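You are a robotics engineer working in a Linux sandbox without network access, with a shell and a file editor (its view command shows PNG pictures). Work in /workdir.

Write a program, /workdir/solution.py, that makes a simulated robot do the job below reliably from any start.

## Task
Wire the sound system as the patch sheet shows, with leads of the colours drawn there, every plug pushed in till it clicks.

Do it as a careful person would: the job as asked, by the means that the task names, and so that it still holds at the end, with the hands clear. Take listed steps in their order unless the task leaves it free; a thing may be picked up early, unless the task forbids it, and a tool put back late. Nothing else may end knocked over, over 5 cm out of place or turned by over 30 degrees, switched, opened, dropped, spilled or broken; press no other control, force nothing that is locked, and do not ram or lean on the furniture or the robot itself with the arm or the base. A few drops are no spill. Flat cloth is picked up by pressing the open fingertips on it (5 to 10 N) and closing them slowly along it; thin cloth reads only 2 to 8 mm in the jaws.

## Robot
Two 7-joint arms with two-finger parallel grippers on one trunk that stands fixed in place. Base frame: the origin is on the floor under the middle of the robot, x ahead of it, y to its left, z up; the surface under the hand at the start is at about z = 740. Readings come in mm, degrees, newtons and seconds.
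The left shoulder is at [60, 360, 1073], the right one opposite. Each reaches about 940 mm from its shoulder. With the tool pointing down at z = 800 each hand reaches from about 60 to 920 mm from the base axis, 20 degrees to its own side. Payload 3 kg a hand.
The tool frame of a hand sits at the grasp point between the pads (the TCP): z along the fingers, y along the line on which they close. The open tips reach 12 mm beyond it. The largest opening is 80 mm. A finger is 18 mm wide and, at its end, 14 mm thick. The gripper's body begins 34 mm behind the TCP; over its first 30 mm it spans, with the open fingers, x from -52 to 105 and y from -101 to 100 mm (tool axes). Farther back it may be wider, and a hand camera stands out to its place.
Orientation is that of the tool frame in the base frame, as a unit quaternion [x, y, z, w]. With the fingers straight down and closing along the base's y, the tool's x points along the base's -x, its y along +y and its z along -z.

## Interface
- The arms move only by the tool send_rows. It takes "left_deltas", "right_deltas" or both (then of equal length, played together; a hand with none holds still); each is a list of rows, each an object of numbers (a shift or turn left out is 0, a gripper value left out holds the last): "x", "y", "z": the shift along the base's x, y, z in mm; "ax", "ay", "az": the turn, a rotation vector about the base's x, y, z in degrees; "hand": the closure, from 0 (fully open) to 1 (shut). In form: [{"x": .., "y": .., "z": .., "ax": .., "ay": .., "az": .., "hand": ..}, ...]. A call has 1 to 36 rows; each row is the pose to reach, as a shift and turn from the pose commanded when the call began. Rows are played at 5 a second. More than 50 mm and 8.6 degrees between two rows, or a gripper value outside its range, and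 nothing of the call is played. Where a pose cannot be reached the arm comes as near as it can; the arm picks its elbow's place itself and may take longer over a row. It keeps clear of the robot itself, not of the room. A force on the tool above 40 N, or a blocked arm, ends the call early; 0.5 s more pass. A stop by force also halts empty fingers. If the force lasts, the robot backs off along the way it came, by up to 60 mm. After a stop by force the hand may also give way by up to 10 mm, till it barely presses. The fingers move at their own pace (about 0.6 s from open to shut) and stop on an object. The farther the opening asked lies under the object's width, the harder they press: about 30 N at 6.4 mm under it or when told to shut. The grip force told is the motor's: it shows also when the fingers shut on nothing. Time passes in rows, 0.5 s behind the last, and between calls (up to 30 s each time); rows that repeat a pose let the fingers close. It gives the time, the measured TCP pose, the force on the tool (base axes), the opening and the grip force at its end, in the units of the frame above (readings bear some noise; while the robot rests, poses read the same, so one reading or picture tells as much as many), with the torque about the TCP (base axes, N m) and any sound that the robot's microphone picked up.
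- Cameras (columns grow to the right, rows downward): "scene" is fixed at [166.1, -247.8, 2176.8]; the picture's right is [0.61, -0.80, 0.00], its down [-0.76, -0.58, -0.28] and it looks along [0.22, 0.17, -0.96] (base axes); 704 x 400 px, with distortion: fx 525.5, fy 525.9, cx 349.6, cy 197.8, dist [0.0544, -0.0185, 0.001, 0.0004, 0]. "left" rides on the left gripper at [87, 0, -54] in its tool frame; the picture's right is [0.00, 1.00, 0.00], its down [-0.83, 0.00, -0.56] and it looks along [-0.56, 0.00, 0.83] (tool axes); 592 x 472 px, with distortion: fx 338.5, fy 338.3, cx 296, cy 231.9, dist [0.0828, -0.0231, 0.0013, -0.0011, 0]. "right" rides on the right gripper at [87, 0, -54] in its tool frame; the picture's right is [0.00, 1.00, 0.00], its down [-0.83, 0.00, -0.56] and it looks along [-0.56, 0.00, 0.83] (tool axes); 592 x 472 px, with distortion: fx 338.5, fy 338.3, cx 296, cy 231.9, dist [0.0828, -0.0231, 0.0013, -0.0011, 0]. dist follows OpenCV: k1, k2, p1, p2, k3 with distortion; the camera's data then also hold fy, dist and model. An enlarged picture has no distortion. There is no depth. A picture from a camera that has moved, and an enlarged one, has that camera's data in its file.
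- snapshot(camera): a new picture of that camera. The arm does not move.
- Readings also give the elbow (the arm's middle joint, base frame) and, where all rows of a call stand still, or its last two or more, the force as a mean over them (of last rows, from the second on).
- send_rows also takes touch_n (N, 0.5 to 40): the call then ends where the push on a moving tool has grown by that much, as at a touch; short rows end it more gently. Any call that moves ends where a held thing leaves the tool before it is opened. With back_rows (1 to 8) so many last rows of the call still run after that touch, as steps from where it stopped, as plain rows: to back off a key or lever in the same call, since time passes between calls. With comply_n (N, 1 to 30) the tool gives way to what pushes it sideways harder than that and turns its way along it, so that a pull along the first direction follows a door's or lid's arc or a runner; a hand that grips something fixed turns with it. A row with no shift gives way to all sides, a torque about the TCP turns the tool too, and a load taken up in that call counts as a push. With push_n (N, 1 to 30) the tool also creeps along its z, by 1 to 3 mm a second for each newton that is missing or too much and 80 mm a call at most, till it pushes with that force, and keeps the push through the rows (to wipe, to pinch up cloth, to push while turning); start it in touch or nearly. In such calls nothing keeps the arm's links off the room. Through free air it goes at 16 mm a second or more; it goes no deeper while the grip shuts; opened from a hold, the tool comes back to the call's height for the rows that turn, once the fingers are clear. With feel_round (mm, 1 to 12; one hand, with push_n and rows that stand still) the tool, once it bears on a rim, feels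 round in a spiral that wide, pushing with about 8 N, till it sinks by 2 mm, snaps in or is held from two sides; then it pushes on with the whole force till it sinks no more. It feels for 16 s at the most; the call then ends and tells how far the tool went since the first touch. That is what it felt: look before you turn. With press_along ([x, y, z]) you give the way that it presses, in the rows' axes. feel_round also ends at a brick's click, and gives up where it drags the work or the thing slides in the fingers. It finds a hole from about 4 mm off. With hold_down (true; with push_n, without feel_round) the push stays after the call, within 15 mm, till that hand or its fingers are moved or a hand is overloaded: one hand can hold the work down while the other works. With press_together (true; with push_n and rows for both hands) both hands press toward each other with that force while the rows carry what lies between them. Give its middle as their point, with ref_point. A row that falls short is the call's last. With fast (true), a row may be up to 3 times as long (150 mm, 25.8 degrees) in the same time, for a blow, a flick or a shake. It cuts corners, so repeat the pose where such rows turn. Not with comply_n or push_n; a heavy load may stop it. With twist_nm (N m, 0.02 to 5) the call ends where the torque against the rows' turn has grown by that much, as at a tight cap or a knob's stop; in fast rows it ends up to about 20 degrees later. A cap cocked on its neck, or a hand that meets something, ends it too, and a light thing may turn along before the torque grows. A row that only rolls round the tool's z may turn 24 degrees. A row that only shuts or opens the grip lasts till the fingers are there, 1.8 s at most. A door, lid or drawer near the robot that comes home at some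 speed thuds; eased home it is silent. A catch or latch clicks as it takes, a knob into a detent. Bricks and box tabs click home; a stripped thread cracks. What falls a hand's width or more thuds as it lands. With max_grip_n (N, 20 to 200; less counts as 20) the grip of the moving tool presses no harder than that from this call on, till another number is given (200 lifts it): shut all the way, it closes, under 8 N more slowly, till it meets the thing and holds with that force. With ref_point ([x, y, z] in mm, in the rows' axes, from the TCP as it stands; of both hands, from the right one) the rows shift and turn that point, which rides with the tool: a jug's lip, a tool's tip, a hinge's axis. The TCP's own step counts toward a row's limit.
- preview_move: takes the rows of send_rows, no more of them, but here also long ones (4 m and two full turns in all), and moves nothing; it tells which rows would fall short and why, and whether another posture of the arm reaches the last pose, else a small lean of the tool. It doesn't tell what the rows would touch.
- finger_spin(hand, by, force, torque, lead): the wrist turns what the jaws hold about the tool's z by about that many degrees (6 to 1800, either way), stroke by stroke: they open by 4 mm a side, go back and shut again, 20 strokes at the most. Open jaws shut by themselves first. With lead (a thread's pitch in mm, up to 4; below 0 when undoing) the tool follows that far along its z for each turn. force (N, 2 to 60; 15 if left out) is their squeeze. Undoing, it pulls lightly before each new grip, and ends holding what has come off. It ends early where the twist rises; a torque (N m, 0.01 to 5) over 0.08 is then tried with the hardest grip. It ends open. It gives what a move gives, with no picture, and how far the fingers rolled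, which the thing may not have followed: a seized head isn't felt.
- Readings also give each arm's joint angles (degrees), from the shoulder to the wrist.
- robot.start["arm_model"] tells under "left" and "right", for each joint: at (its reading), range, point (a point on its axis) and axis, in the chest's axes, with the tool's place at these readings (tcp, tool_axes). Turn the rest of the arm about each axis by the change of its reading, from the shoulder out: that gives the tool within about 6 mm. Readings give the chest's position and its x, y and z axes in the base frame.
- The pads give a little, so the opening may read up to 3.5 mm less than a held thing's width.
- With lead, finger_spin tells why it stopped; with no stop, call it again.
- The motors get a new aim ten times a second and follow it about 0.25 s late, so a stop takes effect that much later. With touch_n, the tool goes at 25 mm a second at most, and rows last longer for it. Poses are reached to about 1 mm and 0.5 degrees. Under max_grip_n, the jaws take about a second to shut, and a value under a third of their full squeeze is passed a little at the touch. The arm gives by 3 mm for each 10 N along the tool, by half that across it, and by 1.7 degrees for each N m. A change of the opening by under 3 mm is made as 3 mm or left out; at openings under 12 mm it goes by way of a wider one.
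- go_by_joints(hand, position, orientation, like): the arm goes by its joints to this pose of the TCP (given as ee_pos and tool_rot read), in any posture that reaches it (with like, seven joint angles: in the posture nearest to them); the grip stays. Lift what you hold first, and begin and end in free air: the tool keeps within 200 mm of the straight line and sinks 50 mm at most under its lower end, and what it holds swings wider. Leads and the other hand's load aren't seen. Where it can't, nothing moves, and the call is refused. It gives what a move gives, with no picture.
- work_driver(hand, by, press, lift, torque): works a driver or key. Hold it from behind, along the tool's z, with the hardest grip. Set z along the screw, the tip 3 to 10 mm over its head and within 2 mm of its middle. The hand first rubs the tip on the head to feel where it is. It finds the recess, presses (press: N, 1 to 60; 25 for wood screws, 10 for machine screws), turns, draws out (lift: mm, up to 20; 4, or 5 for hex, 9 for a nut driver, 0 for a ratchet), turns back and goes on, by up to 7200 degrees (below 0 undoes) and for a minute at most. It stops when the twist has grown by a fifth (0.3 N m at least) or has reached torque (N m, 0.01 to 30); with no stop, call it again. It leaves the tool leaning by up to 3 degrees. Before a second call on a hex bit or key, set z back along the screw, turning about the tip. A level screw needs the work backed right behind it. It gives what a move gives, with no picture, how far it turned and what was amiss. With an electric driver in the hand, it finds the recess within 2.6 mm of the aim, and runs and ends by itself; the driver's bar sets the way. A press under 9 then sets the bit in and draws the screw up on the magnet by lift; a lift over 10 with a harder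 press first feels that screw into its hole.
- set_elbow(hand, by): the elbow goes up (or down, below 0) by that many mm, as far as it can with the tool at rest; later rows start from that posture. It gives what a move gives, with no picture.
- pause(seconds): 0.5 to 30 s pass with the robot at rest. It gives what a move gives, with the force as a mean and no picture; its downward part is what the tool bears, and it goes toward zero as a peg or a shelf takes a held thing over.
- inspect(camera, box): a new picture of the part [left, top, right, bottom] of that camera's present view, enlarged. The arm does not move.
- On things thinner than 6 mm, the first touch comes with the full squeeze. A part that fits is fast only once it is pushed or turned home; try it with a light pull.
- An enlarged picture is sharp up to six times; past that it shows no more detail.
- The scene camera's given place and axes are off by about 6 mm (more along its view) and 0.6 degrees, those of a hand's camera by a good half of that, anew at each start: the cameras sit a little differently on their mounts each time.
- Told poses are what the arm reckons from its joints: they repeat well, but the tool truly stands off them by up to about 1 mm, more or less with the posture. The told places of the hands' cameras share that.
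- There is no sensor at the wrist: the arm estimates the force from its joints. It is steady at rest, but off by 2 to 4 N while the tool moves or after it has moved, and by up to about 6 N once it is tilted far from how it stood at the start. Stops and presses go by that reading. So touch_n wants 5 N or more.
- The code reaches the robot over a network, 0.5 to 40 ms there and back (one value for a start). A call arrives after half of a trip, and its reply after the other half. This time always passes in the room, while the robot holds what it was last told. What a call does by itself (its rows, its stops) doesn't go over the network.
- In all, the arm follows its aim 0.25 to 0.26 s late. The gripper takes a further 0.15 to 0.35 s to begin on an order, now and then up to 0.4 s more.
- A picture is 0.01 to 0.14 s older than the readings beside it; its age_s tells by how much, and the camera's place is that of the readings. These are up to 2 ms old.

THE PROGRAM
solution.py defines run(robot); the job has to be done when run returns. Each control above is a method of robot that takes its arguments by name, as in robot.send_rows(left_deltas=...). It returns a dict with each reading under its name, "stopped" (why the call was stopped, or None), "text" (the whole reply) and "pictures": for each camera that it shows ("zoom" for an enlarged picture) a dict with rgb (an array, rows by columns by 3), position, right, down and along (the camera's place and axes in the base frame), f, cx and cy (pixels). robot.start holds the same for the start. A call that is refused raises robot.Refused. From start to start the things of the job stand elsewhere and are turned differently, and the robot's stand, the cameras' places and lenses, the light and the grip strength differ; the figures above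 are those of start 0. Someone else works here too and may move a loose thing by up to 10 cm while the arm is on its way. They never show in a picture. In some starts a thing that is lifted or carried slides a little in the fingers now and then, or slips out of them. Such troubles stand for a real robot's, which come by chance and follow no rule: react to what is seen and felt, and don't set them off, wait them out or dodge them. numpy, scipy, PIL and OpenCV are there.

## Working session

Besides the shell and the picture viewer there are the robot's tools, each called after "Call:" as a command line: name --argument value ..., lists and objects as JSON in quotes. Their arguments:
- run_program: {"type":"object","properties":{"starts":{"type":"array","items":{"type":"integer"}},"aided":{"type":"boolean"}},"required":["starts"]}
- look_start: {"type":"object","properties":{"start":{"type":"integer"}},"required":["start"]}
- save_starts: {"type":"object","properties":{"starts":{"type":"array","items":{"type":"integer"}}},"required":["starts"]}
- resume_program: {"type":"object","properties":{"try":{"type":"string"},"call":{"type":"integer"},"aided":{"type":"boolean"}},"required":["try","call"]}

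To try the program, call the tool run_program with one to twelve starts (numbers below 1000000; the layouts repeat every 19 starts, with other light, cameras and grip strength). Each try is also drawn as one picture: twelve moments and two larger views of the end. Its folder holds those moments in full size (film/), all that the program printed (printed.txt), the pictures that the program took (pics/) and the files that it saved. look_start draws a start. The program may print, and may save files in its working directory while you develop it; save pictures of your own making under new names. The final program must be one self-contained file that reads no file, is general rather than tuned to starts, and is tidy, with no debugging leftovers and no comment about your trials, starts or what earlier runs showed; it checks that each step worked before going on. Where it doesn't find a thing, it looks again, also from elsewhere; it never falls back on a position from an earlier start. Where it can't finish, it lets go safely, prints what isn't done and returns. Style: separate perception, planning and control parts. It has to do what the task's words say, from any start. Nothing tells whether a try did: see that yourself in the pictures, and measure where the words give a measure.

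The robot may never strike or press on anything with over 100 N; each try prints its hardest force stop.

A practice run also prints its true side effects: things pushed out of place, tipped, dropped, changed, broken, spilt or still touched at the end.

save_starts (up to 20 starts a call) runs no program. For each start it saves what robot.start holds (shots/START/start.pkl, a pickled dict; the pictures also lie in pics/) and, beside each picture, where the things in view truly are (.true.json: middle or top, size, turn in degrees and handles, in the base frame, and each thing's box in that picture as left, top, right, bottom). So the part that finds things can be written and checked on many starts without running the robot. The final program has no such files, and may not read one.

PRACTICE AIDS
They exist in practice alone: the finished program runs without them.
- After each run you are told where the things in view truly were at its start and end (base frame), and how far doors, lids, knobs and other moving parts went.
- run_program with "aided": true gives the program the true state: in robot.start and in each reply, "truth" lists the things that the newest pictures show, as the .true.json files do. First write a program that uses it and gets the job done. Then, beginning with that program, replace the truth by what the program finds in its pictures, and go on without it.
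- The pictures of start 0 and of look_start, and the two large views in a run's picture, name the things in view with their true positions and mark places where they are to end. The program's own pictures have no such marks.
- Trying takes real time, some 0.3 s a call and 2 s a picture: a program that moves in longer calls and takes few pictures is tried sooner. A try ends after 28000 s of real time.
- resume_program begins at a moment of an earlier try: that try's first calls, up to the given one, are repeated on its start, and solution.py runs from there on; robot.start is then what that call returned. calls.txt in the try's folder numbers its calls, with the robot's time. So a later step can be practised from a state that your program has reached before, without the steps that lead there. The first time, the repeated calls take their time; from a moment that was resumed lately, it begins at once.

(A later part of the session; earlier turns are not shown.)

```bash
cd /workdir && cat src/z_job.py
```

```text
# ----------------------------------------------------------------------------------------------
# Control: the job
# ----------------------------------------------------------------------------------------------

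CLEAR_Z = TABLE_Z + UNIT_HEIGHT + 45.0
CARRY_Z = TABLE_Z + SOCKET_HEIGHT + 36.0
PIN_LENGTH = TIP_AT - SHOULDER_AT
SEATED_OPENING = 25.0         # clears a barrel, and fits between its neighbours
BARREL_WIDTHS = 11.0, 18.5    # what the fingers read when they hold a barrel


class Job:
    """Wires the units, one plug at a time, and decides each step from a new look."""
    ROUNDS = 3
    STEPS = 16                # for each colour in a round
    SOCKET_VIEWS = (((170, 0, 10, 260), (-330, 0, 10, 260)),        # left of the middle, yaw, tilt, distance
                    ((170, -35, 20, 200), (-300, 35, 20, 200)),
                    ((170, 30, -5, 220), (-300, -30, -5, 220)),
                    ((-60, -15, 10, 240), (-440, 15, 5, 200)),
                    ((300, -15, 5, 200), (-80, 15, 10, 240)))

    def __init__(self, robot):
        self.arms = Arms(robot)
        self.reach = Reach(robot.start)
        self.rng = np.random.default_rng(0)
        self.row = self.sheet = self.units = None
        self.plugged = {}         # (unit, socket): colour
        self.unclicked = set()    # the sockets whose plugs are in but haven't clicked
        self.last_seen = {}       # colour: loose plugs
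        self.bias = {hand: np.zeros(3) for hand in HANDS}       # where its plugs went home, from where they were aimed
        self.working = None       # the hand that is out over the table

    # Looking

    def rest_pose(self, hand):
        side = 1.0 if hand == "left" else -1.0
        return Pose(self.reach.shoulders[hand] + [400.0, 150.0 * side, 0.0], tool_rotation(0.0, 0.0))

    def take_turn(self, hand):
        """Sends the other hand out of the way."""
        for other in HANDS:
            if other != hand and self.working in (other, None):
                self.arms.rise(other, CLEAR_Z + 60)
                self.arms.move(other, self.rest_pose(other), opening=FULL_OPENING)
        self.working = hand

    def look_from(self, pose, hand=None):
        if hand is None:
            easy = self.working and self.reach.strain(self.working, pose) < 0.9
            hand = self.working if easy else self.reach.best_hand(pose)
        self.take_turn(hand)
        self.arms.move(hand, pose, opening=FULL_OPENING, rest=1)
        if self.arms.opening(hand) < FULL_OPENING - 3:
            self.arms.move(hand, opening=FULL_OPENING)
        if pose.position[2] > TABLE_Z + 280:
            self.arms.unwind(hand)
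        return self.arms.look(hand)

    def look_with_both(self, poses):
        self.working = None
        self.arms.follow({hand: [pose] for hand, pose in zip(HANDS, poses)}, opening=FULL_OPENING, rest=1)
        return [self.arms.look(hand) for hand in HANDS]

    def socket_place(self, label):
        return self.units[label[0]].socket(label[1])

    def find_row(self):
        for ahead, left in ((560, 80), (620, 180), (520, -20)):
            self.row = find_row(self.look_with_both(
                [viewing_pose(np.array([ahead, left + side, TABLE_Z]), 0, -22, 430) for side in (210, -210)]))
            if self.row:
                return True
        return False

    def read_sheet(self):
        for left, tilt, distance in ((-110, 25, 470), (-20, 20, 500), (-190, 28, 450), (-110, 15, 520)):
            view = self.look_from(viewing_pose(self.row.point(left, -200, 150), self.row.yaw, tilt, distance))
            box = sheet_box(view)
            readings = [read_sheet(view), box and read_sheet(self.arms.look(self.working, box))]
            print('sheet', box, readings)  #D
            self.sheet = readings[1] or readings[0]
            if self.sheet:
                return True
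        return False

    def find_sockets(self):
        """Finds every socket and, from the same pictures, how the cameras sit on the hands."""
        sightings = []
        for shift in (0, 50, -50):
            for places in self.SOCKET_VIEWS:
                views = self.look_with_both([
                    viewing_pose(self.row.point(left + shift, 0, SOCKET_HEIGHT), self.row.yaw + yaw, tilt, distance)
                    for left, yaw, tilt, distance in places])
                sightings += [(hand, view, *ring) for hand, view in zip(HANDS, views)
                              for ring in find_rings(view, self.row, TABLE_Z + SOCKET_HEIGHT)]
            labels = sightings and group_sockets(np.array([s[3] for s in sightings]), self.row, self.sheet.counts)
            if labels:
                mounts, units, misfit = adjust([sightings[k] + (label,) for k, label in labels.items()],
                                               self.sheet.counts, self.row)
                print('adjust', len(sightings), len(labels), misfit, mounts, *units, sep='\n  ')  #D
                if misfit < 1.0:
                    self.arms.mount, self.units = mounts, units
                    widest = max(units, key=lambda box: box.count)
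                    self.row = widest.front()
                    return True
        return False

    def locate(self, label, hand=None):
        """Measures a socket anew, since the units are loose. Returns whether it was seen, and so is empty."""
        number, index = label
        for yaw, tilt, distance, before in ((0, 8, 215, 0), (25, 8, 215, 0), (-25, 8, 215, 0), (0, 0, 330, 50)):
            box = self.units[number]
            view = self.look_from(viewing_pose(box.socket(index) - before * heading(box.yaw), box.yaw + yaw, tilt,
                                               distance), hand)
            depths = range(-20, 121, 10) if before else range(-20, 21, 10)
            places = [place for _, place in find_rings(view, box.front(), box.middle[2], depths)]
            free = [k for k in range(box.count) if (number, k) not in self.plugged or k == index]
            moved, seen = refit_unit(box, places, free)
            print('locate', label, sorted(seen), (moved.socket(index) - box.socket(index)).round(1), round(moved.yaw, 1))  #D
            if seen:
                self.units[number] = moved
            if index in seen:
                return True
        return False

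    def scan(self, colour, count, begun):
        """Finds the count unfinished leads of a colour; begun are the sockets that hold one end of such a lead.

        Gives the leads, and for those sockets their leads with the loose plug first.
        """
        before = self.last_seen.get(colour, [])
        sockets = begun if before else [end for link in self.open_links(colour) for end in link.ends]
        marks = [self.row.left(place) for place in [plug.position for plug in before] + list(map(self.socket_place, sockets))]
        middle, best = (min(marks) + max(marks)) / 2, (-np.inf, [], {})
        for shift, back in ((0, 150), (-110, 200), (110, 200), (-260, 170), (260, 170)):
            view = self.look_from(viewing_pose(self.row.point(middle + shift, back), self.row.yaw, -25, 420))
            table = map_table(view, self.sheet.hues, self.units, self.row.point(middle + shift, 220, LYING_HEIGHT),
                              (480, 800), 1.0)
            seated = {label: table.as_seen(seated_plug(self.units[label[0]], label[1], colour))
                      for label, tint in self.plugged.items() if tint == colour}
            loose = [plug for plug in table.find_plugs(colour) if not any(map(plug.overlaps, seated.values()))]
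            anchors = {label: seated[label] for label in begun}
            certainty, leads = sort_out(table, list(anchors.values()), loose[:2 * count + 1], count, before)
            DBG.scan(self, view, colour, begun, list(anchors.values()) + loose, leads, certainty)  #D
            if certainty > best[0]:
                best = certainty, leads, anchors
            if certainty > 5.0:
                break
        _, leads, anchors = best
        self.last_seen[colour] = [plug for lead in leads for plug in lead.plugs if plug not in anchors.values()]
        return leads, {label: lead.reversed() if lead.plugs[0] is anchor else lead
                       for label, anchor in anchors.items() for lead in leads if anchor in lead.plugs}

    def survey(self, lead, hand):
        """Three nearer looks at the lead's first plug and what is round it."""
        plug = lead.plugs[0]
        target = plug.point(-35)
        sides = [[viewing_pose(target, self.row.yaw + side * yaw, tilt, 320)
                  for yaw, tilt in ((45, 0), (60, 0), (75, 0), (60, -10), (75, -12))] for side in (1, -1)]
        poses = [self.reach.first_within(hand, poses) for poses in sides] + [viewing_pose(target, self.row.yaw, -29, 320)]
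        views = [self.look_from(pose, hand) for pose in poses]
        DBG.close(self, views, lead)  #D
        relief = Relief([map_table(view, self.sheet.hues, self.units, plug.point(-55), (400, 400), 1.0) for view in views])
        return Surroundings(relief, lead, self.row, self.units, self.plugged)

    def measure_seats(self, labels):
        """How far the plugs in these sockets are from where they should be; None for those that don't show."""
        shifts = {}
        for number, box in enumerate(self.units):
            indices = [index for owner, index in labels if owner == number]
            if indices:
                target = np.mean([box.socket(index) for index in indices], 0) - 30 * heading(box.yaw)
                view = self.look_from(viewing_pose(target, box.yaw, -24, 290))
                DBG.save('seat', dict(DBG.state(self, view), number=number, indices=indices))  #D
                shifts.update({(number, index): seat_shift(view, self.sheet.hues, box, index, self.plugged[number, index])
                               for index in indices})
        shifts and print('SEATS', {k: v if v is None else v[:2].round(1).tolist() for k, v in shifts.items()})  #D
        return shifts

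    def track_unit(self, number):
        """Fits a unit, which a push may have moved, to the plugs that have clicked in it."""
        box = self.units[number]
        shifts = self.measure_seats([label for label in self.plugged if label[0] == number and label not in self.unclicked])
        places = {index: box.socket(index) + shift for (_, index), shift in shifts.items() if shift is not None}
        self.units[number], _ = refit_unit(box, list(places.values()), list(places))
        print('TRACK', number, self.units[number].middle - box.middle, self.units[number].yaw - box.yaw)  #D

    # Handling

    def take(self, hand, grasp, widths):
        """Goes down, closes the fingers and tells whether they hold something of such a width."""
        self.take_turn(hand)
        pose = grasp.pose()
        self.arms.move(hand, pose.shifted(grasp.gate + (CLEAR_Z - pose.position[2]) * UP),
                       opening=0.0 if grasp.hover else grasp.opening, rest=1)
        if (self.slide_in(hand, grasp) and self.arms.come_down(hand, pose, grasp.opening)
                and widths[0] < self.arms.grip(hand) < widths[1]):
            return True
        print('MISSED', self.arms.opening(hand), (self.arms.pose(hand).position - pose.position).round(1))  #D
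        self.let_go(hand, grasp.opening)
        return False

    def let_go(self, hand, opening):
        self.arms.withdraw(hand, opening, heading(self.row.yaw))

    def slide_in(self, hand, grasp):
        """Comes in by the grasp's gate, if it has one, and opens the fingers. Returns whether the way was free."""
        if not grasp.hover:
            return True
        over = grasp.pose().shifted((TABLE_Z + grasp.hover + FINGERTIP - grasp.position[2]) * UP)
        return (self.arms.come_down(hand, over.shifted(grasp.gate)) and self.arms.move(hand, over, stride=5.0, touch_n=12.0)
                and self.arms.move(hand, opening=grasp.opening))

    def fetch(self, near, anchor):
        """Draws a plug that can't be taken where it lies into the open, by its cord. Returns whether there was a way."""
        plan = near.fetch_plan(self.reach, anchor, self.rng)
        print('FETCH', plan and (plan[0], 'to', plan[1].position.round(), 'lift', round(plan[2]), 'cost', round(near.cost)))  #D
        if plan is None:
            return False
        grasp, goal, lift = plan
        hand = self.reach.best_hand(grasp.pose(), goal)
        if self.take(hand, grasp, (1.5, 7.5)):
            way = [Pose(np.r_[pose.position[:2], TABLE_Z + lift + FINGERTIP], pose.rotation) for pose in (grasp.pose(), goal)]
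            if self.arms.move(hand, *way, stride=5.0, touch_n=12.0):
                self.arms.come_down(hand, goal)
            self.let_go(hand, grasp.opening + 4)
        return True

    def holds_barrel(self, hand):
        return BARREL_WIDTHS[0] < self.arms.opening(hand) < BARREL_WIDTHS[1]

    def home_pose(self, hand, label, grasp):
        """Where the hand is once the plug that it holds is home."""
        box = self.units[label[0]]
        height = grasp.position[2] - TABLE_Z - BARREL_RADIUS
        position = box.socket(label[1]) - (SHOULDER_AT - grasp.along) * heading(box.yaw) + height * UP
        return Pose(position + self.bias[hand], tool_rotation(box.yaw, grasp.tilt))

    def carry(self, hand, grasp, home, way):
        """Lifts the plug over the others and brings it before its socket. Returns whether it got there."""
        free = grasp.pose().shifted(grasp.gate + 4 * UP)
        if grasp.gate.any():
            self.arms.move(hand, grasp.pose().shifted(4 * UP), free, stride=5.0, touch_n=12.0)
        back = max(TIP_AT + 26 - self.row.before(free.position), 0.0)
        lifted = free.shifted((CARRY_Z - free.position[2]) * UP - back * way)
        above = home.shifted((CARRY_Z - home.position[2]) * UP - (PIN_LENGTH + 22) * way)
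        return (self.holds_barrel(hand)
                and self.arms.move(hand, free.shifted(2 * UP - min(back, 6) * way), lifted, above, stride=30.0)
                and self.holds_barrel(hand)
                and self.arms.move(hand, home.shifted(-(PIN_LENGTH + 5) * way), stride=15.0, rest=1)
                and self.holds_barrel(hand))

    def find_hole(self, hand, home, way):
        """Feels for the hole and pushes. Tells whether the plug may be in, and whether it clicked."""
        def gap():
            return (home.position - self.arms.pose(hand).position) @ way

        for radius in (4.0, 9.0):
            if self.arms.press(hand, way, 25.0, feel_round=radius):
                miss = self.arms.pose(hand).position - home.position
                self.bias[hand] = np.clip(self.bias[hand] + 0.5 * np.clip(miss - (miss @ way) * way, -2, 2), -2.5, 2.5)
                return True, True
            clicked = gap() < PIN_LENGTH - 7 and self.work_home(hand, way)
            if clicked or gap() < 5 or not self.holds_barrel(hand):
                return True, clicked
            self.draw_back(hand, way, PIN_LENGTH + 5 - gap())
            self.arms.move(hand, home.shifted(-(PIN_LENGTH + 5) * way))
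        return False, False

    def draw_back(self, hand, way, length):
        self.arms.move(hand, Pose(self.arms.pose(hand).position - length * way, self.arms.aim[hand].rotation), stride=4.0)

    def work_home(self, hand, way):
        """Pushes a plug whose pin is in, with a growing sway that frees it where it jams, till it clicks."""
        return any(self.holds_barrel(hand) and self.arms.press(hand, way, 24.0, sway) for sway in (1.5, 2.5, 3.5))

    def lay_down(self, hand, grasp, way):
        """Lays the plug down at the grasp's gate, or as far behind it as leaves room before the units."""
        self.draw_back(hand, way, 15.0)
        self.arms.rise(hand, CARRY_Z)
        place = Pose(np.r_[(grasp.position + grasp.gate)[:2], BARREL_GRIP_Z + 1], grasp.pose().rotation)
        place = place.shifted(-max(125 - self.row.before(place.position), 0.0) * way)
        self.arms.move(hand, place.shifted((CARRY_Z - place.position[2]) * UP), stride=30.0)
        self.arms.come_down(hand, place)
        self.let_go(hand, grasp.opening)

    def plug_in(self, hand, grasp, label, colour):
        if not self.locate(label, hand) or not self.take(hand, grasp, BARREL_WIDTHS):
            return
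        grasp.position = np.r_[grasp.position[:2], self.arms.pose(hand).position[2]]
        home, way = self.home_pose(hand, label, grasp), heading(self.units[label[0]].yaw)
        inside = clicked = False
        if self.carry(hand, grasp, home, way):
            DBG.held(self, hand, grasp, label)  #D
            inside, clicked = self.find_hole(hand, home, way)
        print('PUSH', label, inside, clicked, (self.arms.pose(hand).position - home.position).round(1), self.bias[hand])  #D
        if inside:
            self.plugged[label] = colour
            moved = np.linalg.norm(self.arms.pose(hand).position - home.position) > 6.0
            self.let_go(hand, SEATED_OPENING)
            if not clicked:
                self.unclicked.add(label)
                self.check_seats([label])
            elif moved:
                self.track_unit(label[0])
        elif self.holds_barrel(hand):
            self.lay_down(hand, grasp, way)
        else:
            self.let_go(hand, SEATED_OPENING)

    def free_socket(self, label):
        del self.plugged[label]
        self.unclicked.discard(label)

    def reseat(self, label, shift, give_up):
        """Grips a plug that is in a socket and pushes it home, or else draws it out. Returns whether it was there."""
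        way = heading(self.units[label[0]].yaw)
        gap = -shift @ way
        grasp = Grasp(BARREL_GRIP_Z * UP, self.units[label[0]].yaw, 12.0, SEATED_OPENING, -5.0)
        hand = self.reach.best_hand(self.home_pose(HANDS[0], label, grasp))
        grasp.position = self.home_pose(hand, label, grasp).position + shift - 0.1 * max(gap, 0.0) * UP
        if not self.take(hand, grasp, BARREL_WIDTHS):
            return False
        clicked = not give_up and (self.arms.press(hand, way, 24.0) or self.work_home(hand, way))
        gap -= (self.arms.pose(hand).position - grasp.position) @ way
        print('RESEAT', label, gap, give_up, clicked, (self.arms.pose(hand).position - grasp.position).round(1))  #D
        if clicked:
            self.unclicked.discard(label)
        elif give_up or gap > 6 or label in self.unclicked:
            self.draw_back(hand, way, PIN_LENGTH + 8 - max(gap, 0.0))
            if self.holds_barrel(hand):
                self.free_socket(label)
                self.lay_down(hand, grasp, way)
                return True
            self.unclicked.add(label)
        self.let_go(hand, SEATED_OPENING)
        return True

    def check_seats(self, labels):
        """Sees to the plugs that aren't home and frees the sockets that have lost theirs. Gives those still amiss."""
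        for attempt in range(4):
            amiss = []
            for label, shift in self.measure_seats(labels).items():
                gap = None if shift is None else -shift @ heading(self.units[label[0]].yaw)
                if gap is not None and gap < 3.5 and label not in self.unclicked:
                    continue
                amiss.append(label)
                there = gap is not None and (attempt == 3 or self.reseat(label, shift, gap > 15))
                if not there and self.locate(label):
                    self.free_socket(label)
            labels = [label for label in amiss if label in self.plugged]
        return labels

    # The order of the work

    def open_links(self, colour):
        return [link for link in self.sheet.links
                if link.colour == colour and not all(end in self.plugged for end in link.ends)]

    def choices(self, colour, stuck):
        """Looks at the leads of a colour. Gives the plugs that may come next, each as its lead, socket and anchor."""
        links = self.open_links(colour)
        missing = {end: other for link in links for end, other in (link.ends, link.ends[::-1]) if end in self.plugged}
        leads, begun = self.scan(colour, len(links), list(missing))
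        if missing:
            return [(lead, missing[end], self.socket_place(end) - 70 * heading(self.row.yaw)) for end, lead in begun.items()]
        links = [link for link in self.sheet.links if link.colour == colour]
        places = {end: self.socket_place(end) for link in links for end in link.ends}
        places.update({label: self.socket_place(label) for label in self.plugged})
        options = first_plugs(leads, links, places, self.plugged, self.row)
        return [(lead, label, None) for cost, lead, label in options if stuck > 2 or cost < options[0][0] + 1.5]

    def step(self, colour, stuck):
        """Takes a plug a step nearer to its socket. The longer the work has been stuck, the less choosy this is."""
        blocked = []
        for lead, label, anchor in self.choices(colour, stuck):
            plug, partner = lead.plugs
            if stuck <= 2 and any(partner is other for other, _, _ in blocked):
                continue
            guess = Grasp(np.r_[plug.position[:2], BARREL_GRIP_Z], plug.yaw, 12.0, 0.0)
            hand = self.reach.best_hand(guess.pose(), self.home_pose(HANDS[0], label, guess))
            print('STEP', colour, label, hand, plug.position.round(), round(plug.yaw), round(self.reach.strain(hand, guess.pose(), self.home_pose(hand, label, guess)), 2), 'stuck', stuck)  #D
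            near = self.survey(lead, hand)
            grasp, area = near.barrel_grasp(
                lambda grasp: self.reach.strain(hand, grasp.pose(), self.home_pose(hand, label, grasp)) < 1.05)
            print('GRASP', area, near.lies_flat, (near.plug.position - plug.position).round(1), round(near.plug.yaw - plug.yaw), round(near.plug.score, 2), grasp and round(wrap(grasp.yaw - near.plug.yaw)), grasp)  #D
            if area <= 8.0 + 30.0 * max(stuck - 1, 0):
                return self.plug_in(hand, grasp, label, colour)
            blocked.append((plug, near, anchor))
        any(self.fetch(near, anchor) for _, near, anchor in blocked)

    def wire(self, colour):
        """Wires the leads of a colour. A lead whose second plug can't be had is drawn out and begun anew."""
        stuck = 0
        for _ in range(self.STEPS):
            if not self.open_links(colour):
                break
            count = len(self.plugged)
            self.step(colour, stuck)
            stuck = 0 if len(self.plugged) > count else stuck + 1
            if stuck % 3 == 2:
                self.check_seats([label for label, tint in self.plugged.items() if tint == colour])
            begun = [end for link in self.open_links(colour) for end in link.ends if end in self.plugged]
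            if stuck >= 6 and begun:
                self.reseat(begun[0], np.zeros(3), True)
                stuck = 0

    def span(self, colour):
        return max(np.linalg.norm(np.subtract(*map(self.socket_place, link.ends)))
                   for link in self.sheet.links if link.colour == colour)

    def faults(self, unsure):
        """What isn't done, in words; unsure are the sockets whose plugs didn't show to be home."""
        if self.sheet is None:
            return ["nothing is wired"]
        faults = {end: "has no plug" for link in self.sheet.links for end in link.ends if end not in self.plugged}
        faults.update({label: "may not have its plug home" for label in [*unsure, *self.unclicked]})
        return [f"socket {index + 1} of unit {number + 1} {fault}" for (number, index), fault in sorted(faults.items())]

    def run(self):
        """Gives a list of what isn't done."""
        if not self.find_row():
            return ["the units were not found, so nothing is wired"]
        if not self.read_sheet():
            return ["the patch sheet could not be read, so nothing is wired"]
        if not self.find_sockets():
            return ["the sockets were not found, so nothing is wired"]
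        for _ in range(self.ROUNDS):
            for colour in sorted(range(len(self.sheet.hues)), key=self.span):
                self.wire(colour)
            unsure = self.check_seats(list(self.plugged))
            if not self.faults([]):
                break
        DBG.end(self)  #D
        return self.faults(unsure)

    def stand_clear(self):
        for hand in HANDS:
            if self.arms.pose(hand).position[2] < CLEAR_Z + 20:
                self.let_go(hand, max(self.arms.opening(hand), SEATED_OPENING))
        self.arms.follow({hand: [self.rest_pose(hand)] for hand in HANDS}, opening=FULL_OPENING)


def run(robot):
    job = Job(robot)
    try:
        try:
            undone = job.run()
        except (robot.Refused, ArithmeticError, LookupError, ValueError, cv2.error) as error:
            undone = [f"the work broke off ({error!r})"] + job.faults([])
            import traceback; print('TRACEBACK', traceback.format_exc())  #D
        job.stand_clear()
    except Snagged as snag:
        undone = [f"{snag}, which stays where it is"] + job.faults([])
    print("Not done: " + "; ".join(undone) if undone else "All leads are wired.")
    DBG.finish()  #D
```

```bash
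cd /workdir && cat src/a_base.py src/b_row.py
```

```text
"""Wires the sound system as its patch sheet shows.

Perception reads the sheet and finds the sockets, the plugs and the cords with the hand cameras.
Planning picks the next plug and a grasp that meets nothing else. Control picks the plug up, pushes
it in till it clicks and checks each step. Lengths are in mm and angles in degrees, in the base
frame unless said otherwise.
"""
import contextlib
import itertools
from dataclasses import dataclass, field

import cv2
import numpy as np
from scipy import ndimage, optimize
from scipy.spatial import cKDTree
from scipy.spatial.transform import Rotation

HANDS = ("left", "right")
UP = np.array([0.0, 0.0, 1.0])
TABLE_Z = 740.0
CAMERA_IN_TOOL = np.array([87.0, 0.0, -54.0])
CAMERA_LEAN = 34.0            # between the hand camera's line of sight and the fingers
FINGER_DEPTH = 100.0          # how far the fingertips are before that camera
FULL_OPENING = 80.0

UNIT_HEIGHT = 87.0
SOCKET_HEIGHT = 46.0
SOCKET_PITCH = 45.0
UNIT_MARGIN = 34.0            # from a unit's outer socket to its side

BARREL_RADIUS = 8.0
BARREL_HALF = 15.0            # places on a plug are counted from the barrel's middle, toward the tip
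SHOULDER_AT = 19.0
TIP_AT = 49.0
BOOT_END_AT = -25.0
PIN_RADIUS = 3.2
CORD_RADIUS = 2.5
CORD_LENGTH = 418.0
LYING_HEIGHT = 6.5            # at which plugs and cords on the table are mapped


# ----------------------------------------------------------------------------------------------
# Geometry
# ----------------------------------------------------------------------------------------------

def unit(vector):
    vector = np.asarray(vector, float)
    return vector / max(np.linalg.norm(vector), 1e-9)


def heading(yaw):
    """The level direction at this angle from the base's x."""
    return np.array([np.cos(np.radians(yaw)), np.sin(np.radians(yaw)), 0.0])


def yaw_of(vector):
    return float(np.degrees(np.arctan2(vector[1], vector[0])))


def wrap(angle):
    return (angle + 180.0) % 360.0 - 180.0


def grid(along, across):
    return np.stack(np.meshgrid(along, across), -1).reshape(-1, 2)


def local(points, origin, yaw):
    """Level points as (along, across) from a place and heading."""
    offsets = np.asarray(points)[..., :2] - origin[:2]
    return offsets @ heading(yaw)[:2], offsets @ heading(yaw + 90)[:2]


def path_length(path):
    return float(np.linalg.norm(np.diff(path, axis=0), axis=1).sum())


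def resampled(path, spacing):
    lengths = np.r_[0, np.cumsum(np.linalg.norm(np.diff(path, axis=0), axis=1))]
    return np.stack([np.interp(np.arange(0, lengths[-1] + 1e-6, spacing), lengths, column) for column in path.T], -1)


def beside(path, offsets):
    """For each point of a path, the points that lie so far to its left."""
    normals = np.gradient(path, axis=0)
    normals[:, :2], normals[:, 2:] = normals[:, 1::-1] * [-1, 1], 0
    return path[:, None] + offsets[:, None] * (normals / np.linalg.norm(normals + 1e-9, axis=1, keepdims=True))[:, None]


def turning(path):
    """By how much a path turns to the left in all."""
    steps = np.diff(path, axis=0)
    angles = np.unwrap(np.arctan2(steps[:, 1], steps[:, 0]))
    return float(np.degrees(angles[-1] - angles[0]))


def tool_rotation(yaw, tilt):
    """Fingers down and leaning by tilt toward the heading yaw, with the camera behind them."""
    return Rotation.from_euler("ZY", [yaw, 180.0 - tilt], degrees=True)


@dataclass
class Pose:
    position: np.ndarray
    rotation: Rotation

    def shifted(self, shift):
        return Pose(self.position + shift, self.rotation)

    def to_base(self, points):
        return self.position + self.rotation.apply(np.array(points, float))

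    def to_tool(self, points):
        return self.rotation.inv().apply(np.asarray(points, float) - self.position)


def viewing_pose(target, yaw, tilt, distance):
    """The tool pose whose camera has the target in the middle of its picture."""
    rotation = tool_rotation(yaw, tilt)
    lean = np.radians(tilt + CAMERA_LEAN)
    sight = np.sin(lean) * heading(yaw) - np.cos(lean) * UP
    return Pose(target - distance * sight - rotation.apply(CAMERA_IN_TOOL), rotation)


@dataclass
class Row:
    """The line on the table along which the units' fronts stand."""
    origin: np.ndarray
    yaw: float

    def point(self, left, before=0.0, up=0.0):
        return self.origin + left * heading(self.yaw + 90) - before * heading(self.yaw) + up * UP

    def left(self, points):
        return (np.asarray(points)[..., :2] - self.origin[:2]) @ heading(self.yaw + 90)[:2]

    def before(self, points):
        return (self.origin[:2] - np.asarray(points)[..., :2]) @ heading(self.yaw)[:2]


@dataclass
class Unit:
    """A box with a level row of sockets in its front, counted from the left."""
    middle: np.ndarray        # of the row of sockets
    yaw: float                # the way into them
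    count: int
    pitch: float

    def socket(self, index):
        return self.middle + ((self.count - 1) / 2 - index) * self.pitch * heading(self.yaw + 90)

    def front(self):
        return Row(np.r_[self.middle[:2], TABLE_Z], self.yaw)

    def half_width(self):
        return (self.count - 1) / 2 * self.pitch + UNIT_MARGIN


# ----------------------------------------------------------------------------------------------
# Perception: cameras
# ----------------------------------------------------------------------------------------------

class View:
    """A picture with its camera model; mount corrects the camera's told place (shift, turn)."""

    def __init__(self, picture, mount=None):
        self.picture = picture
        self.rgb = np.ascontiguousarray(picture["rgb"], dtype=np.uint8)
        u, _, vt = np.linalg.svd(np.array([picture[k] for k in ("right", "down", "along")], float))
        self.told_axes = u @ vt
        self.told_position = np.array(picture["position"], float)
        self.matrix = np.array([[picture["f"], 0, picture["cx"]],
                                [0, picture.get("fy", picture["f"]), picture["cy"]], [0, 0, 1.0]])
        self.distortion = np.array(picture.get("dist", np.zeros(5)), float)
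        self.set_mount(np.zeros(6) if mount is None else mount)

    def set_mount(self, mount):
        self.position = self.told_position + mount[:3] @ self.told_axes
        self.axes = Rotation.from_rotvec(mount[3:], degrees=True).as_matrix() @ self.told_axes

    def project(self, points):
        """Pixels of the points; those far out of sight get a place outside the picture."""
        local = (np.asarray(points, float) - self.position) @ self.axes.T
        depth = np.maximum(local[..., 2], 1e-3)
        x, y = (np.clip(local[..., k] / depth, -1.3, 1.3) for k in (0, 1))
        k1, k2, p1, p2, k3 = self.distortion
        r2 = x * x + y * y
        gain = 1 + r2 * (k1 + r2 * (k2 + r2 * k3))
        bent = (x * gain + 2 * p1 * x * y + p2 * (r2 + 2 * x * x),
                y * gain + 2 * p2 * x * y + p1 * (r2 + 2 * y * y))
        return np.stack([self.matrix[k, k] * bent[k] + self.matrix[k, 2] for k in (0, 1)], -1)

    def rays(self, pixels):
        flat = cv2.undistortPoints(np.array(pixels, float).reshape(-1, 1, 2), self.matrix, self.distortion)
        return np.c_[flat[:, 0], np.ones(len(flat))] @ self.axes

    def on_plane(self, pixels, point, normal):
        rays = self.rays(pixels)
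        return self.position + rays * (((point - self.position) @ normal) / (rays @ normal))[:, None]

    def at_height(self, points, z):
        """Slides points along their lines of sight to the height z."""
        rays = np.asarray(points, float) - self.position
        return self.position + rays * ((z - self.position[2]) / rays[..., 2])[..., None]

    def flatten(self, corner, down, across, shape):
        """The picture as it lies on a plane, and which of its cells the camera sees."""
        rows, columns = np.indices(shape)
        points = corner + rows[..., None] * down + columns[..., None] * across
        pixels = self.project(points).astype(np.float32)
        image = cv2.remap(self.rgb, pixels[..., 0], pixels[..., 1], cv2.INTER_LINEAR)
        height, width = self.rgb.shape[:2]
        seen = ((pixels >= 1) & (pixels <= [width - 2, height - 2])).all(-1)
        return image, seen & ~self.behind_fingers(points)

    def behind_fingers(self, points):
        """Whether the wide open fingers may hide the points."""
        local = (points - self.position) @ self.told_axes.T
        shift = (self.position - self.told_position) @ self.told_axes.T
        x, y = ((local[..., k] / local[..., 2] * (FINGER_DEPTH - shift[2]) + shift[k]) / FINGER_DEPTH for k in (0, 1))
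        return (np.abs(x) > 0.31) & (y > 0.255 + np.maximum(0.0, 0.62 * (np.abs(x) - 0.62)))

    def box_around(self, points):
        pixels = self.project(points)
        height, width = self.rgb.shape[:2]
        low = np.clip(np.floor(pixels.min(0)), 0, [width - 20, height - 20])
        high = np.clip(np.ceil(pixels.max(0)), low + 20, [width, height])
        return [int(v) for v in (*low, *high)]


def hsv(rgb):
    """Hue in degrees, saturation and value of a picture that runs from 0 to about 1."""
    return cv2.split(cv2.cvtColor(np.asarray(rgb, np.float32), cv2.COLOR_RGB2HSV))


def balanced(rgb, where):
    """The picture scaled so that the pale surface that fills most of where comes out white."""
    pixels = rgb[where].astype(np.float32)
    pixels = pixels[pixels.sum(1) >= np.percentile(pixels.sum(1), 55)] if len(pixels) else np.full((1, 3), 255.0)
    return rgb.astype(np.float32) / np.maximum(np.median(pixels, 0), 20).astype(np.float32)


def blue_mask(image):
    hue, saturation, value = hsv(cv2.GaussianBlur(image, (0, 0), 1.0))
    return (np.abs(wrap(hue - 224)) < 16) & (saturation > 0.52) & (value > 0.3)


def sample(image, rows, columns):
    """The picture's values between its pixels."""
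    shape = np.shape(rows)
    places = [np.asarray(a, np.float32).reshape(-1, shape[-1]) for a in (columns, rows)]
    return cv2.remap(image, *places, cv2.INTER_LINEAR).reshape(shape + image.shape[2:])


# ----------------------------------------------------------------------------------------------
# Perception: the units and their sockets
# ----------------------------------------------------------------------------------------------

def find_row(views):
    """The row of units, from the blue one as seen from above and before it."""
    corner, step, shape = np.array([420.0, -500.0, TABLE_Z]), 2.0, (300, 550)
    foot = []
    for view in views:
        image, seen = view.flatten(corner, [step, 0, 0], [0, step, 0], shape)
        image = balanced(image, seen & (np.arange(shape[0]) < 110)[:, None])
        blue = ndimage.binary_opening(blue_mask(image) & seen, np.ones((3, 3)))
        pale = image.min(-1) > 0.35
        for column in range(shape[1]):
            rows = np.flatnonzero(blue[:, column])
            if len(rows) > 12 and rows[0] > 14 and pale[rows[0] - 14:rows[0] - 6, column].mean() > 0.7:
                foot.append(corner[:2] + step * np.array([rows[0], column]))
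    if len(foot) < 60:
        return None
    foot = np.array(foot)
    best_score, edge = 0.0, None
    for yaw in np.arange(-25.0, 25.1, 0.5):
        depth = foot @ heading(yaw)[:2]
        for level in np.unique(np.round(depth / 2)) * 2:
            score = np.maximum(0, 1 - ((depth - level) / 5) ** 2)
            if score.sum() > best_score:
                best_score, edge = score.sum(), foot[score > 0]
    yaw = -np.degrees(np.arctan(np.polyfit(edge[:, 1], edge[:, 0], 1)[0]))
    row = Row(np.r_[edge.mean(0), TABLE_Z], yaw)
    low, high = np.percentile(row.left(edge), [1, 99])
    return Row(row.point((low + high) / 2), yaw) if 200 < high - low < 400 else None


def ring_response(image, step, blur=0.45):
    """How much each cell of a flattened front looks like the middle of a socket, from -1 to 1."""
    half = int(8.4 / step)
    radius = step * np.hypot(*np.mgrid[-half - 6:half + 7, -half - 6:half + 7])
    pattern = np.select([radius < 3.7, radius < 4.4, radius < 7.35, radius < 8.6], [0.15, 0.8, 0.0, 1.0], 0.5)
    pattern = cv2.GaussianBlur(pattern.astype(np.float32), (0, 0), blur / step)[6:-6, 6:-6]
    weight = (radius[6:-6, 6:-6] < 8.3).astype(np.float32)
    weight /= weight.sum()
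    pattern = pattern - (pattern * weight).sum()
    grey = image.astype(np.float32).mean(-1)
    grey -= grey.mean()
    spread = cv2.filter2D(grey * grey, -1, weight) - cv2.filter2D(grey, -1, weight) ** 2
    return cv2.filter2D(grey, -1, pattern * weight) / np.sqrt((spread + 6.0) * (pattern ** 2 * weight).sum())


def centre_ring(view, guess, yaw, reach=2.5):
    """The pixel of the socket's middle near the guess, and how well it matches."""
    step = 0.2
    half = int((reach + 9) / step)
    down, across = -step * UP, -step * heading(yaw + 90)
    image, _ = view.flatten(guess - half * (down + across), down, across, (2 * half + 1,) * 2)
    inner = int(reach / step)
    response = ring_response(image, step)[half - inner:half + inner + 1, half - inner:half + inner + 1]
    row, column = np.unravel_index(np.argmax(response[1:-1, 1:-1]), (2 * inner - 1,) * 2)
    patch = response[row:row + 3, column:column + 3]
    fine = [np.clip((a - c) / min(2 * (a - 2 * b + c), -1e-6), -1, 1) for a, b, c in (patch[:, 1], patch[1])]
    place = guess + (row + 1 - inner + fine[0]) * down + (column + 1 - inner + fine[1]) * across
    return view.project(place), float(patch[1, 1])


def find_rings(view, row, socket_z, depths=range(-20, 61, 10)):
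    """The sockets in a picture, each as (pixel, place); depths are tried before the row."""
    step, found = 0.5, []
    middle = row.left(view.position)
    for depth in depths:
        corner = row.point(middle + 400, depth, socket_z - TABLE_Z + 18)
        down, across = -step * UP, -step * heading(row.yaw + 90)
        image, seen = view.flatten(corner, down, across, (73, 1600))
        response = ring_response(image, step) * ndimage.minimum_filter(seen, 35, mode="constant")
        for r, c in np.argwhere((response > 0.5) & (response == ndimage.maximum_filter(response, 15))):
            found.append((response[r, c], view.at_height(corner + r * down + c * across, socket_z)))
    rings, tried = [], []
    for _, place in sorted(found, key=lambda item: -item[0]):
        pixel = view.project(place)
        if all(np.linalg.norm(pixel - other) > 6 for other in tried):
            tried.append(pixel)
            pixel, match = centre_ring(view, place, row.yaw)
            if match > 0.68:
                rings.append((pixel, view.on_plane([pixel], socket_z * UP, UP)[0]))
    return rings


def group_sockets(places, row, counts):
    """Sorts sightings into units with these numbers of sockets. Gives each its (unit, socket), or None."""
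    left, before = row.left(places), row.before(places)
    order, clusters = np.argsort(-left), []
    for k in order:
        home = [c for c in clusters if abs(left[c].mean() - left[k]) < 16 and abs(before[c].mean() - before[k]) < 24]
        if home:
            home[0].append(k)
        else:
            clusters.append([k])
    middles = np.array([[left[c].mean(), before[c].mean()] for c in clusters])
    chains = []
    for k in sorted(range(len(clusters)), key=lambda k: -middles[k, 0]):
        home = [c for c in chains if np.all(np.abs(middles[c[-1]] - middles[k] - [SOCKET_PITCH, 0]) < [10, 22])]
        if home:
            home[0].append(k)
        else:
            chains.append([k])
    chains = sorted(chains, key=lambda chain: -sum(len(clusters[k]) for k in chain))[:len(counts)]
    chains.sort(key=lambda chain: -middles[chain[0], 0])
    if [len(chain) for chain in chains] != list(counts):
        return None
    return {k: (u, s) for u, chain in enumerate(chains) for s, c in enumerate(chain) for k in clusters[c]}


def adjust(sightings, counts, row):
    """Fits the units' places and both cameras' mounts to the sightings (hand, view, pixel, place, label)."""
    def unpack(values):
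        mounts = dict(zip(HANDS, values[:12].reshape(2, 6)))
        return mounts, [Unit(np.r_[pose[:2], TABLE_Z + SOCKET_HEIGHT], pose[2], count, values[12])
                        for pose, count in zip(values[13:].reshape(-1, 3), counts)]

    def misfit(values):
        mounts, units = unpack(values)
        parts = [values[:12] / np.tile([3, 3, 3, 0.3, 0.3, 0.3], 2)]
        for view, (hand, pixels, labels) in by_view.items():
            view.set_mount(mounts[hand])
            parts.append((view.project([units[u].socket(s) for u, s in labels]) - pixels).ravel() / 0.6)
        return np.concatenate(parts)

    by_view = {}
    for hand, view, pixel, _, label in sightings:
        entry = by_view.setdefault(view, (hand, [], []))
        entry[1].append(pixel)
        entry[2].append(label)
    first = [np.r_[np.mean([place[:2] + (s - (count - 1) / 2) * SOCKET_PITCH * heading(row.yaw + 90)[:2]
                            for *_, place, (owner, s) in sightings if owner == u], 0), row.yaw]
             for u, count in enumerate(counts)]
    start = np.r_[np.zeros(12), SOCKET_PITCH, np.ravel(first)]
    fit = optimize.least_squares(misfit, start, loss="soft_l1")
    return (*unpack(fit.x), float(np.median(np.abs(fit.fun[12:]))))


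def refit_unit(box, places, free):
    """The unit moved onto the sockets seen at these places, and which of its free sockets they are."""
    places = np.reshape(places, (-1, 3))
    best = 0.0, box, {}
    for place, index, turn in itertools.product(places, free, np.arange(-24.0, 24.1, 1.5)):
        moved = Unit(box.middle, box.yaw + turn, box.count, box.pitch)
        moved.middle = box.middle + place - moved.socket(index)
        gaps = np.linalg.norm(places[:, None] - [moved.socket(k) for k in free], axis=2)
        matches = {k: places[np.argmin(gaps[:, n])] for n, k in enumerate(free) if gaps[:, n].min() < 2.5}
        shift = np.linalg.norm(moved.middle - box.middle)
        score = len(matches) - min(shift / 30, 0.7) - shift / 1000 - abs(turn) / 200
        if score > best[0] and (len(matches) > 1 or turn == 0) and shift < (115 if len(matches) == len(free) > 1 else 25):
            best = score, moved, matches
    _, moved, matches = best
    if len(matches) > 1:
        order = sorted(matches)
        lever = (order[-1] - order[0]) * box.pitch
        seen_yaw = yaw_of(matches[order[0]] - matches[order[-1]]) - 90
        if abs(seen_yaw - box.yaw) > np.degrees(0.6 / lever):
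            moved.yaw = seen_yaw
    if matches:
        moved.middle = moved.middle + np.mean([place - moved.socket(k) for k, place in matches.items()], 0)
    return moved, set(matches)
```

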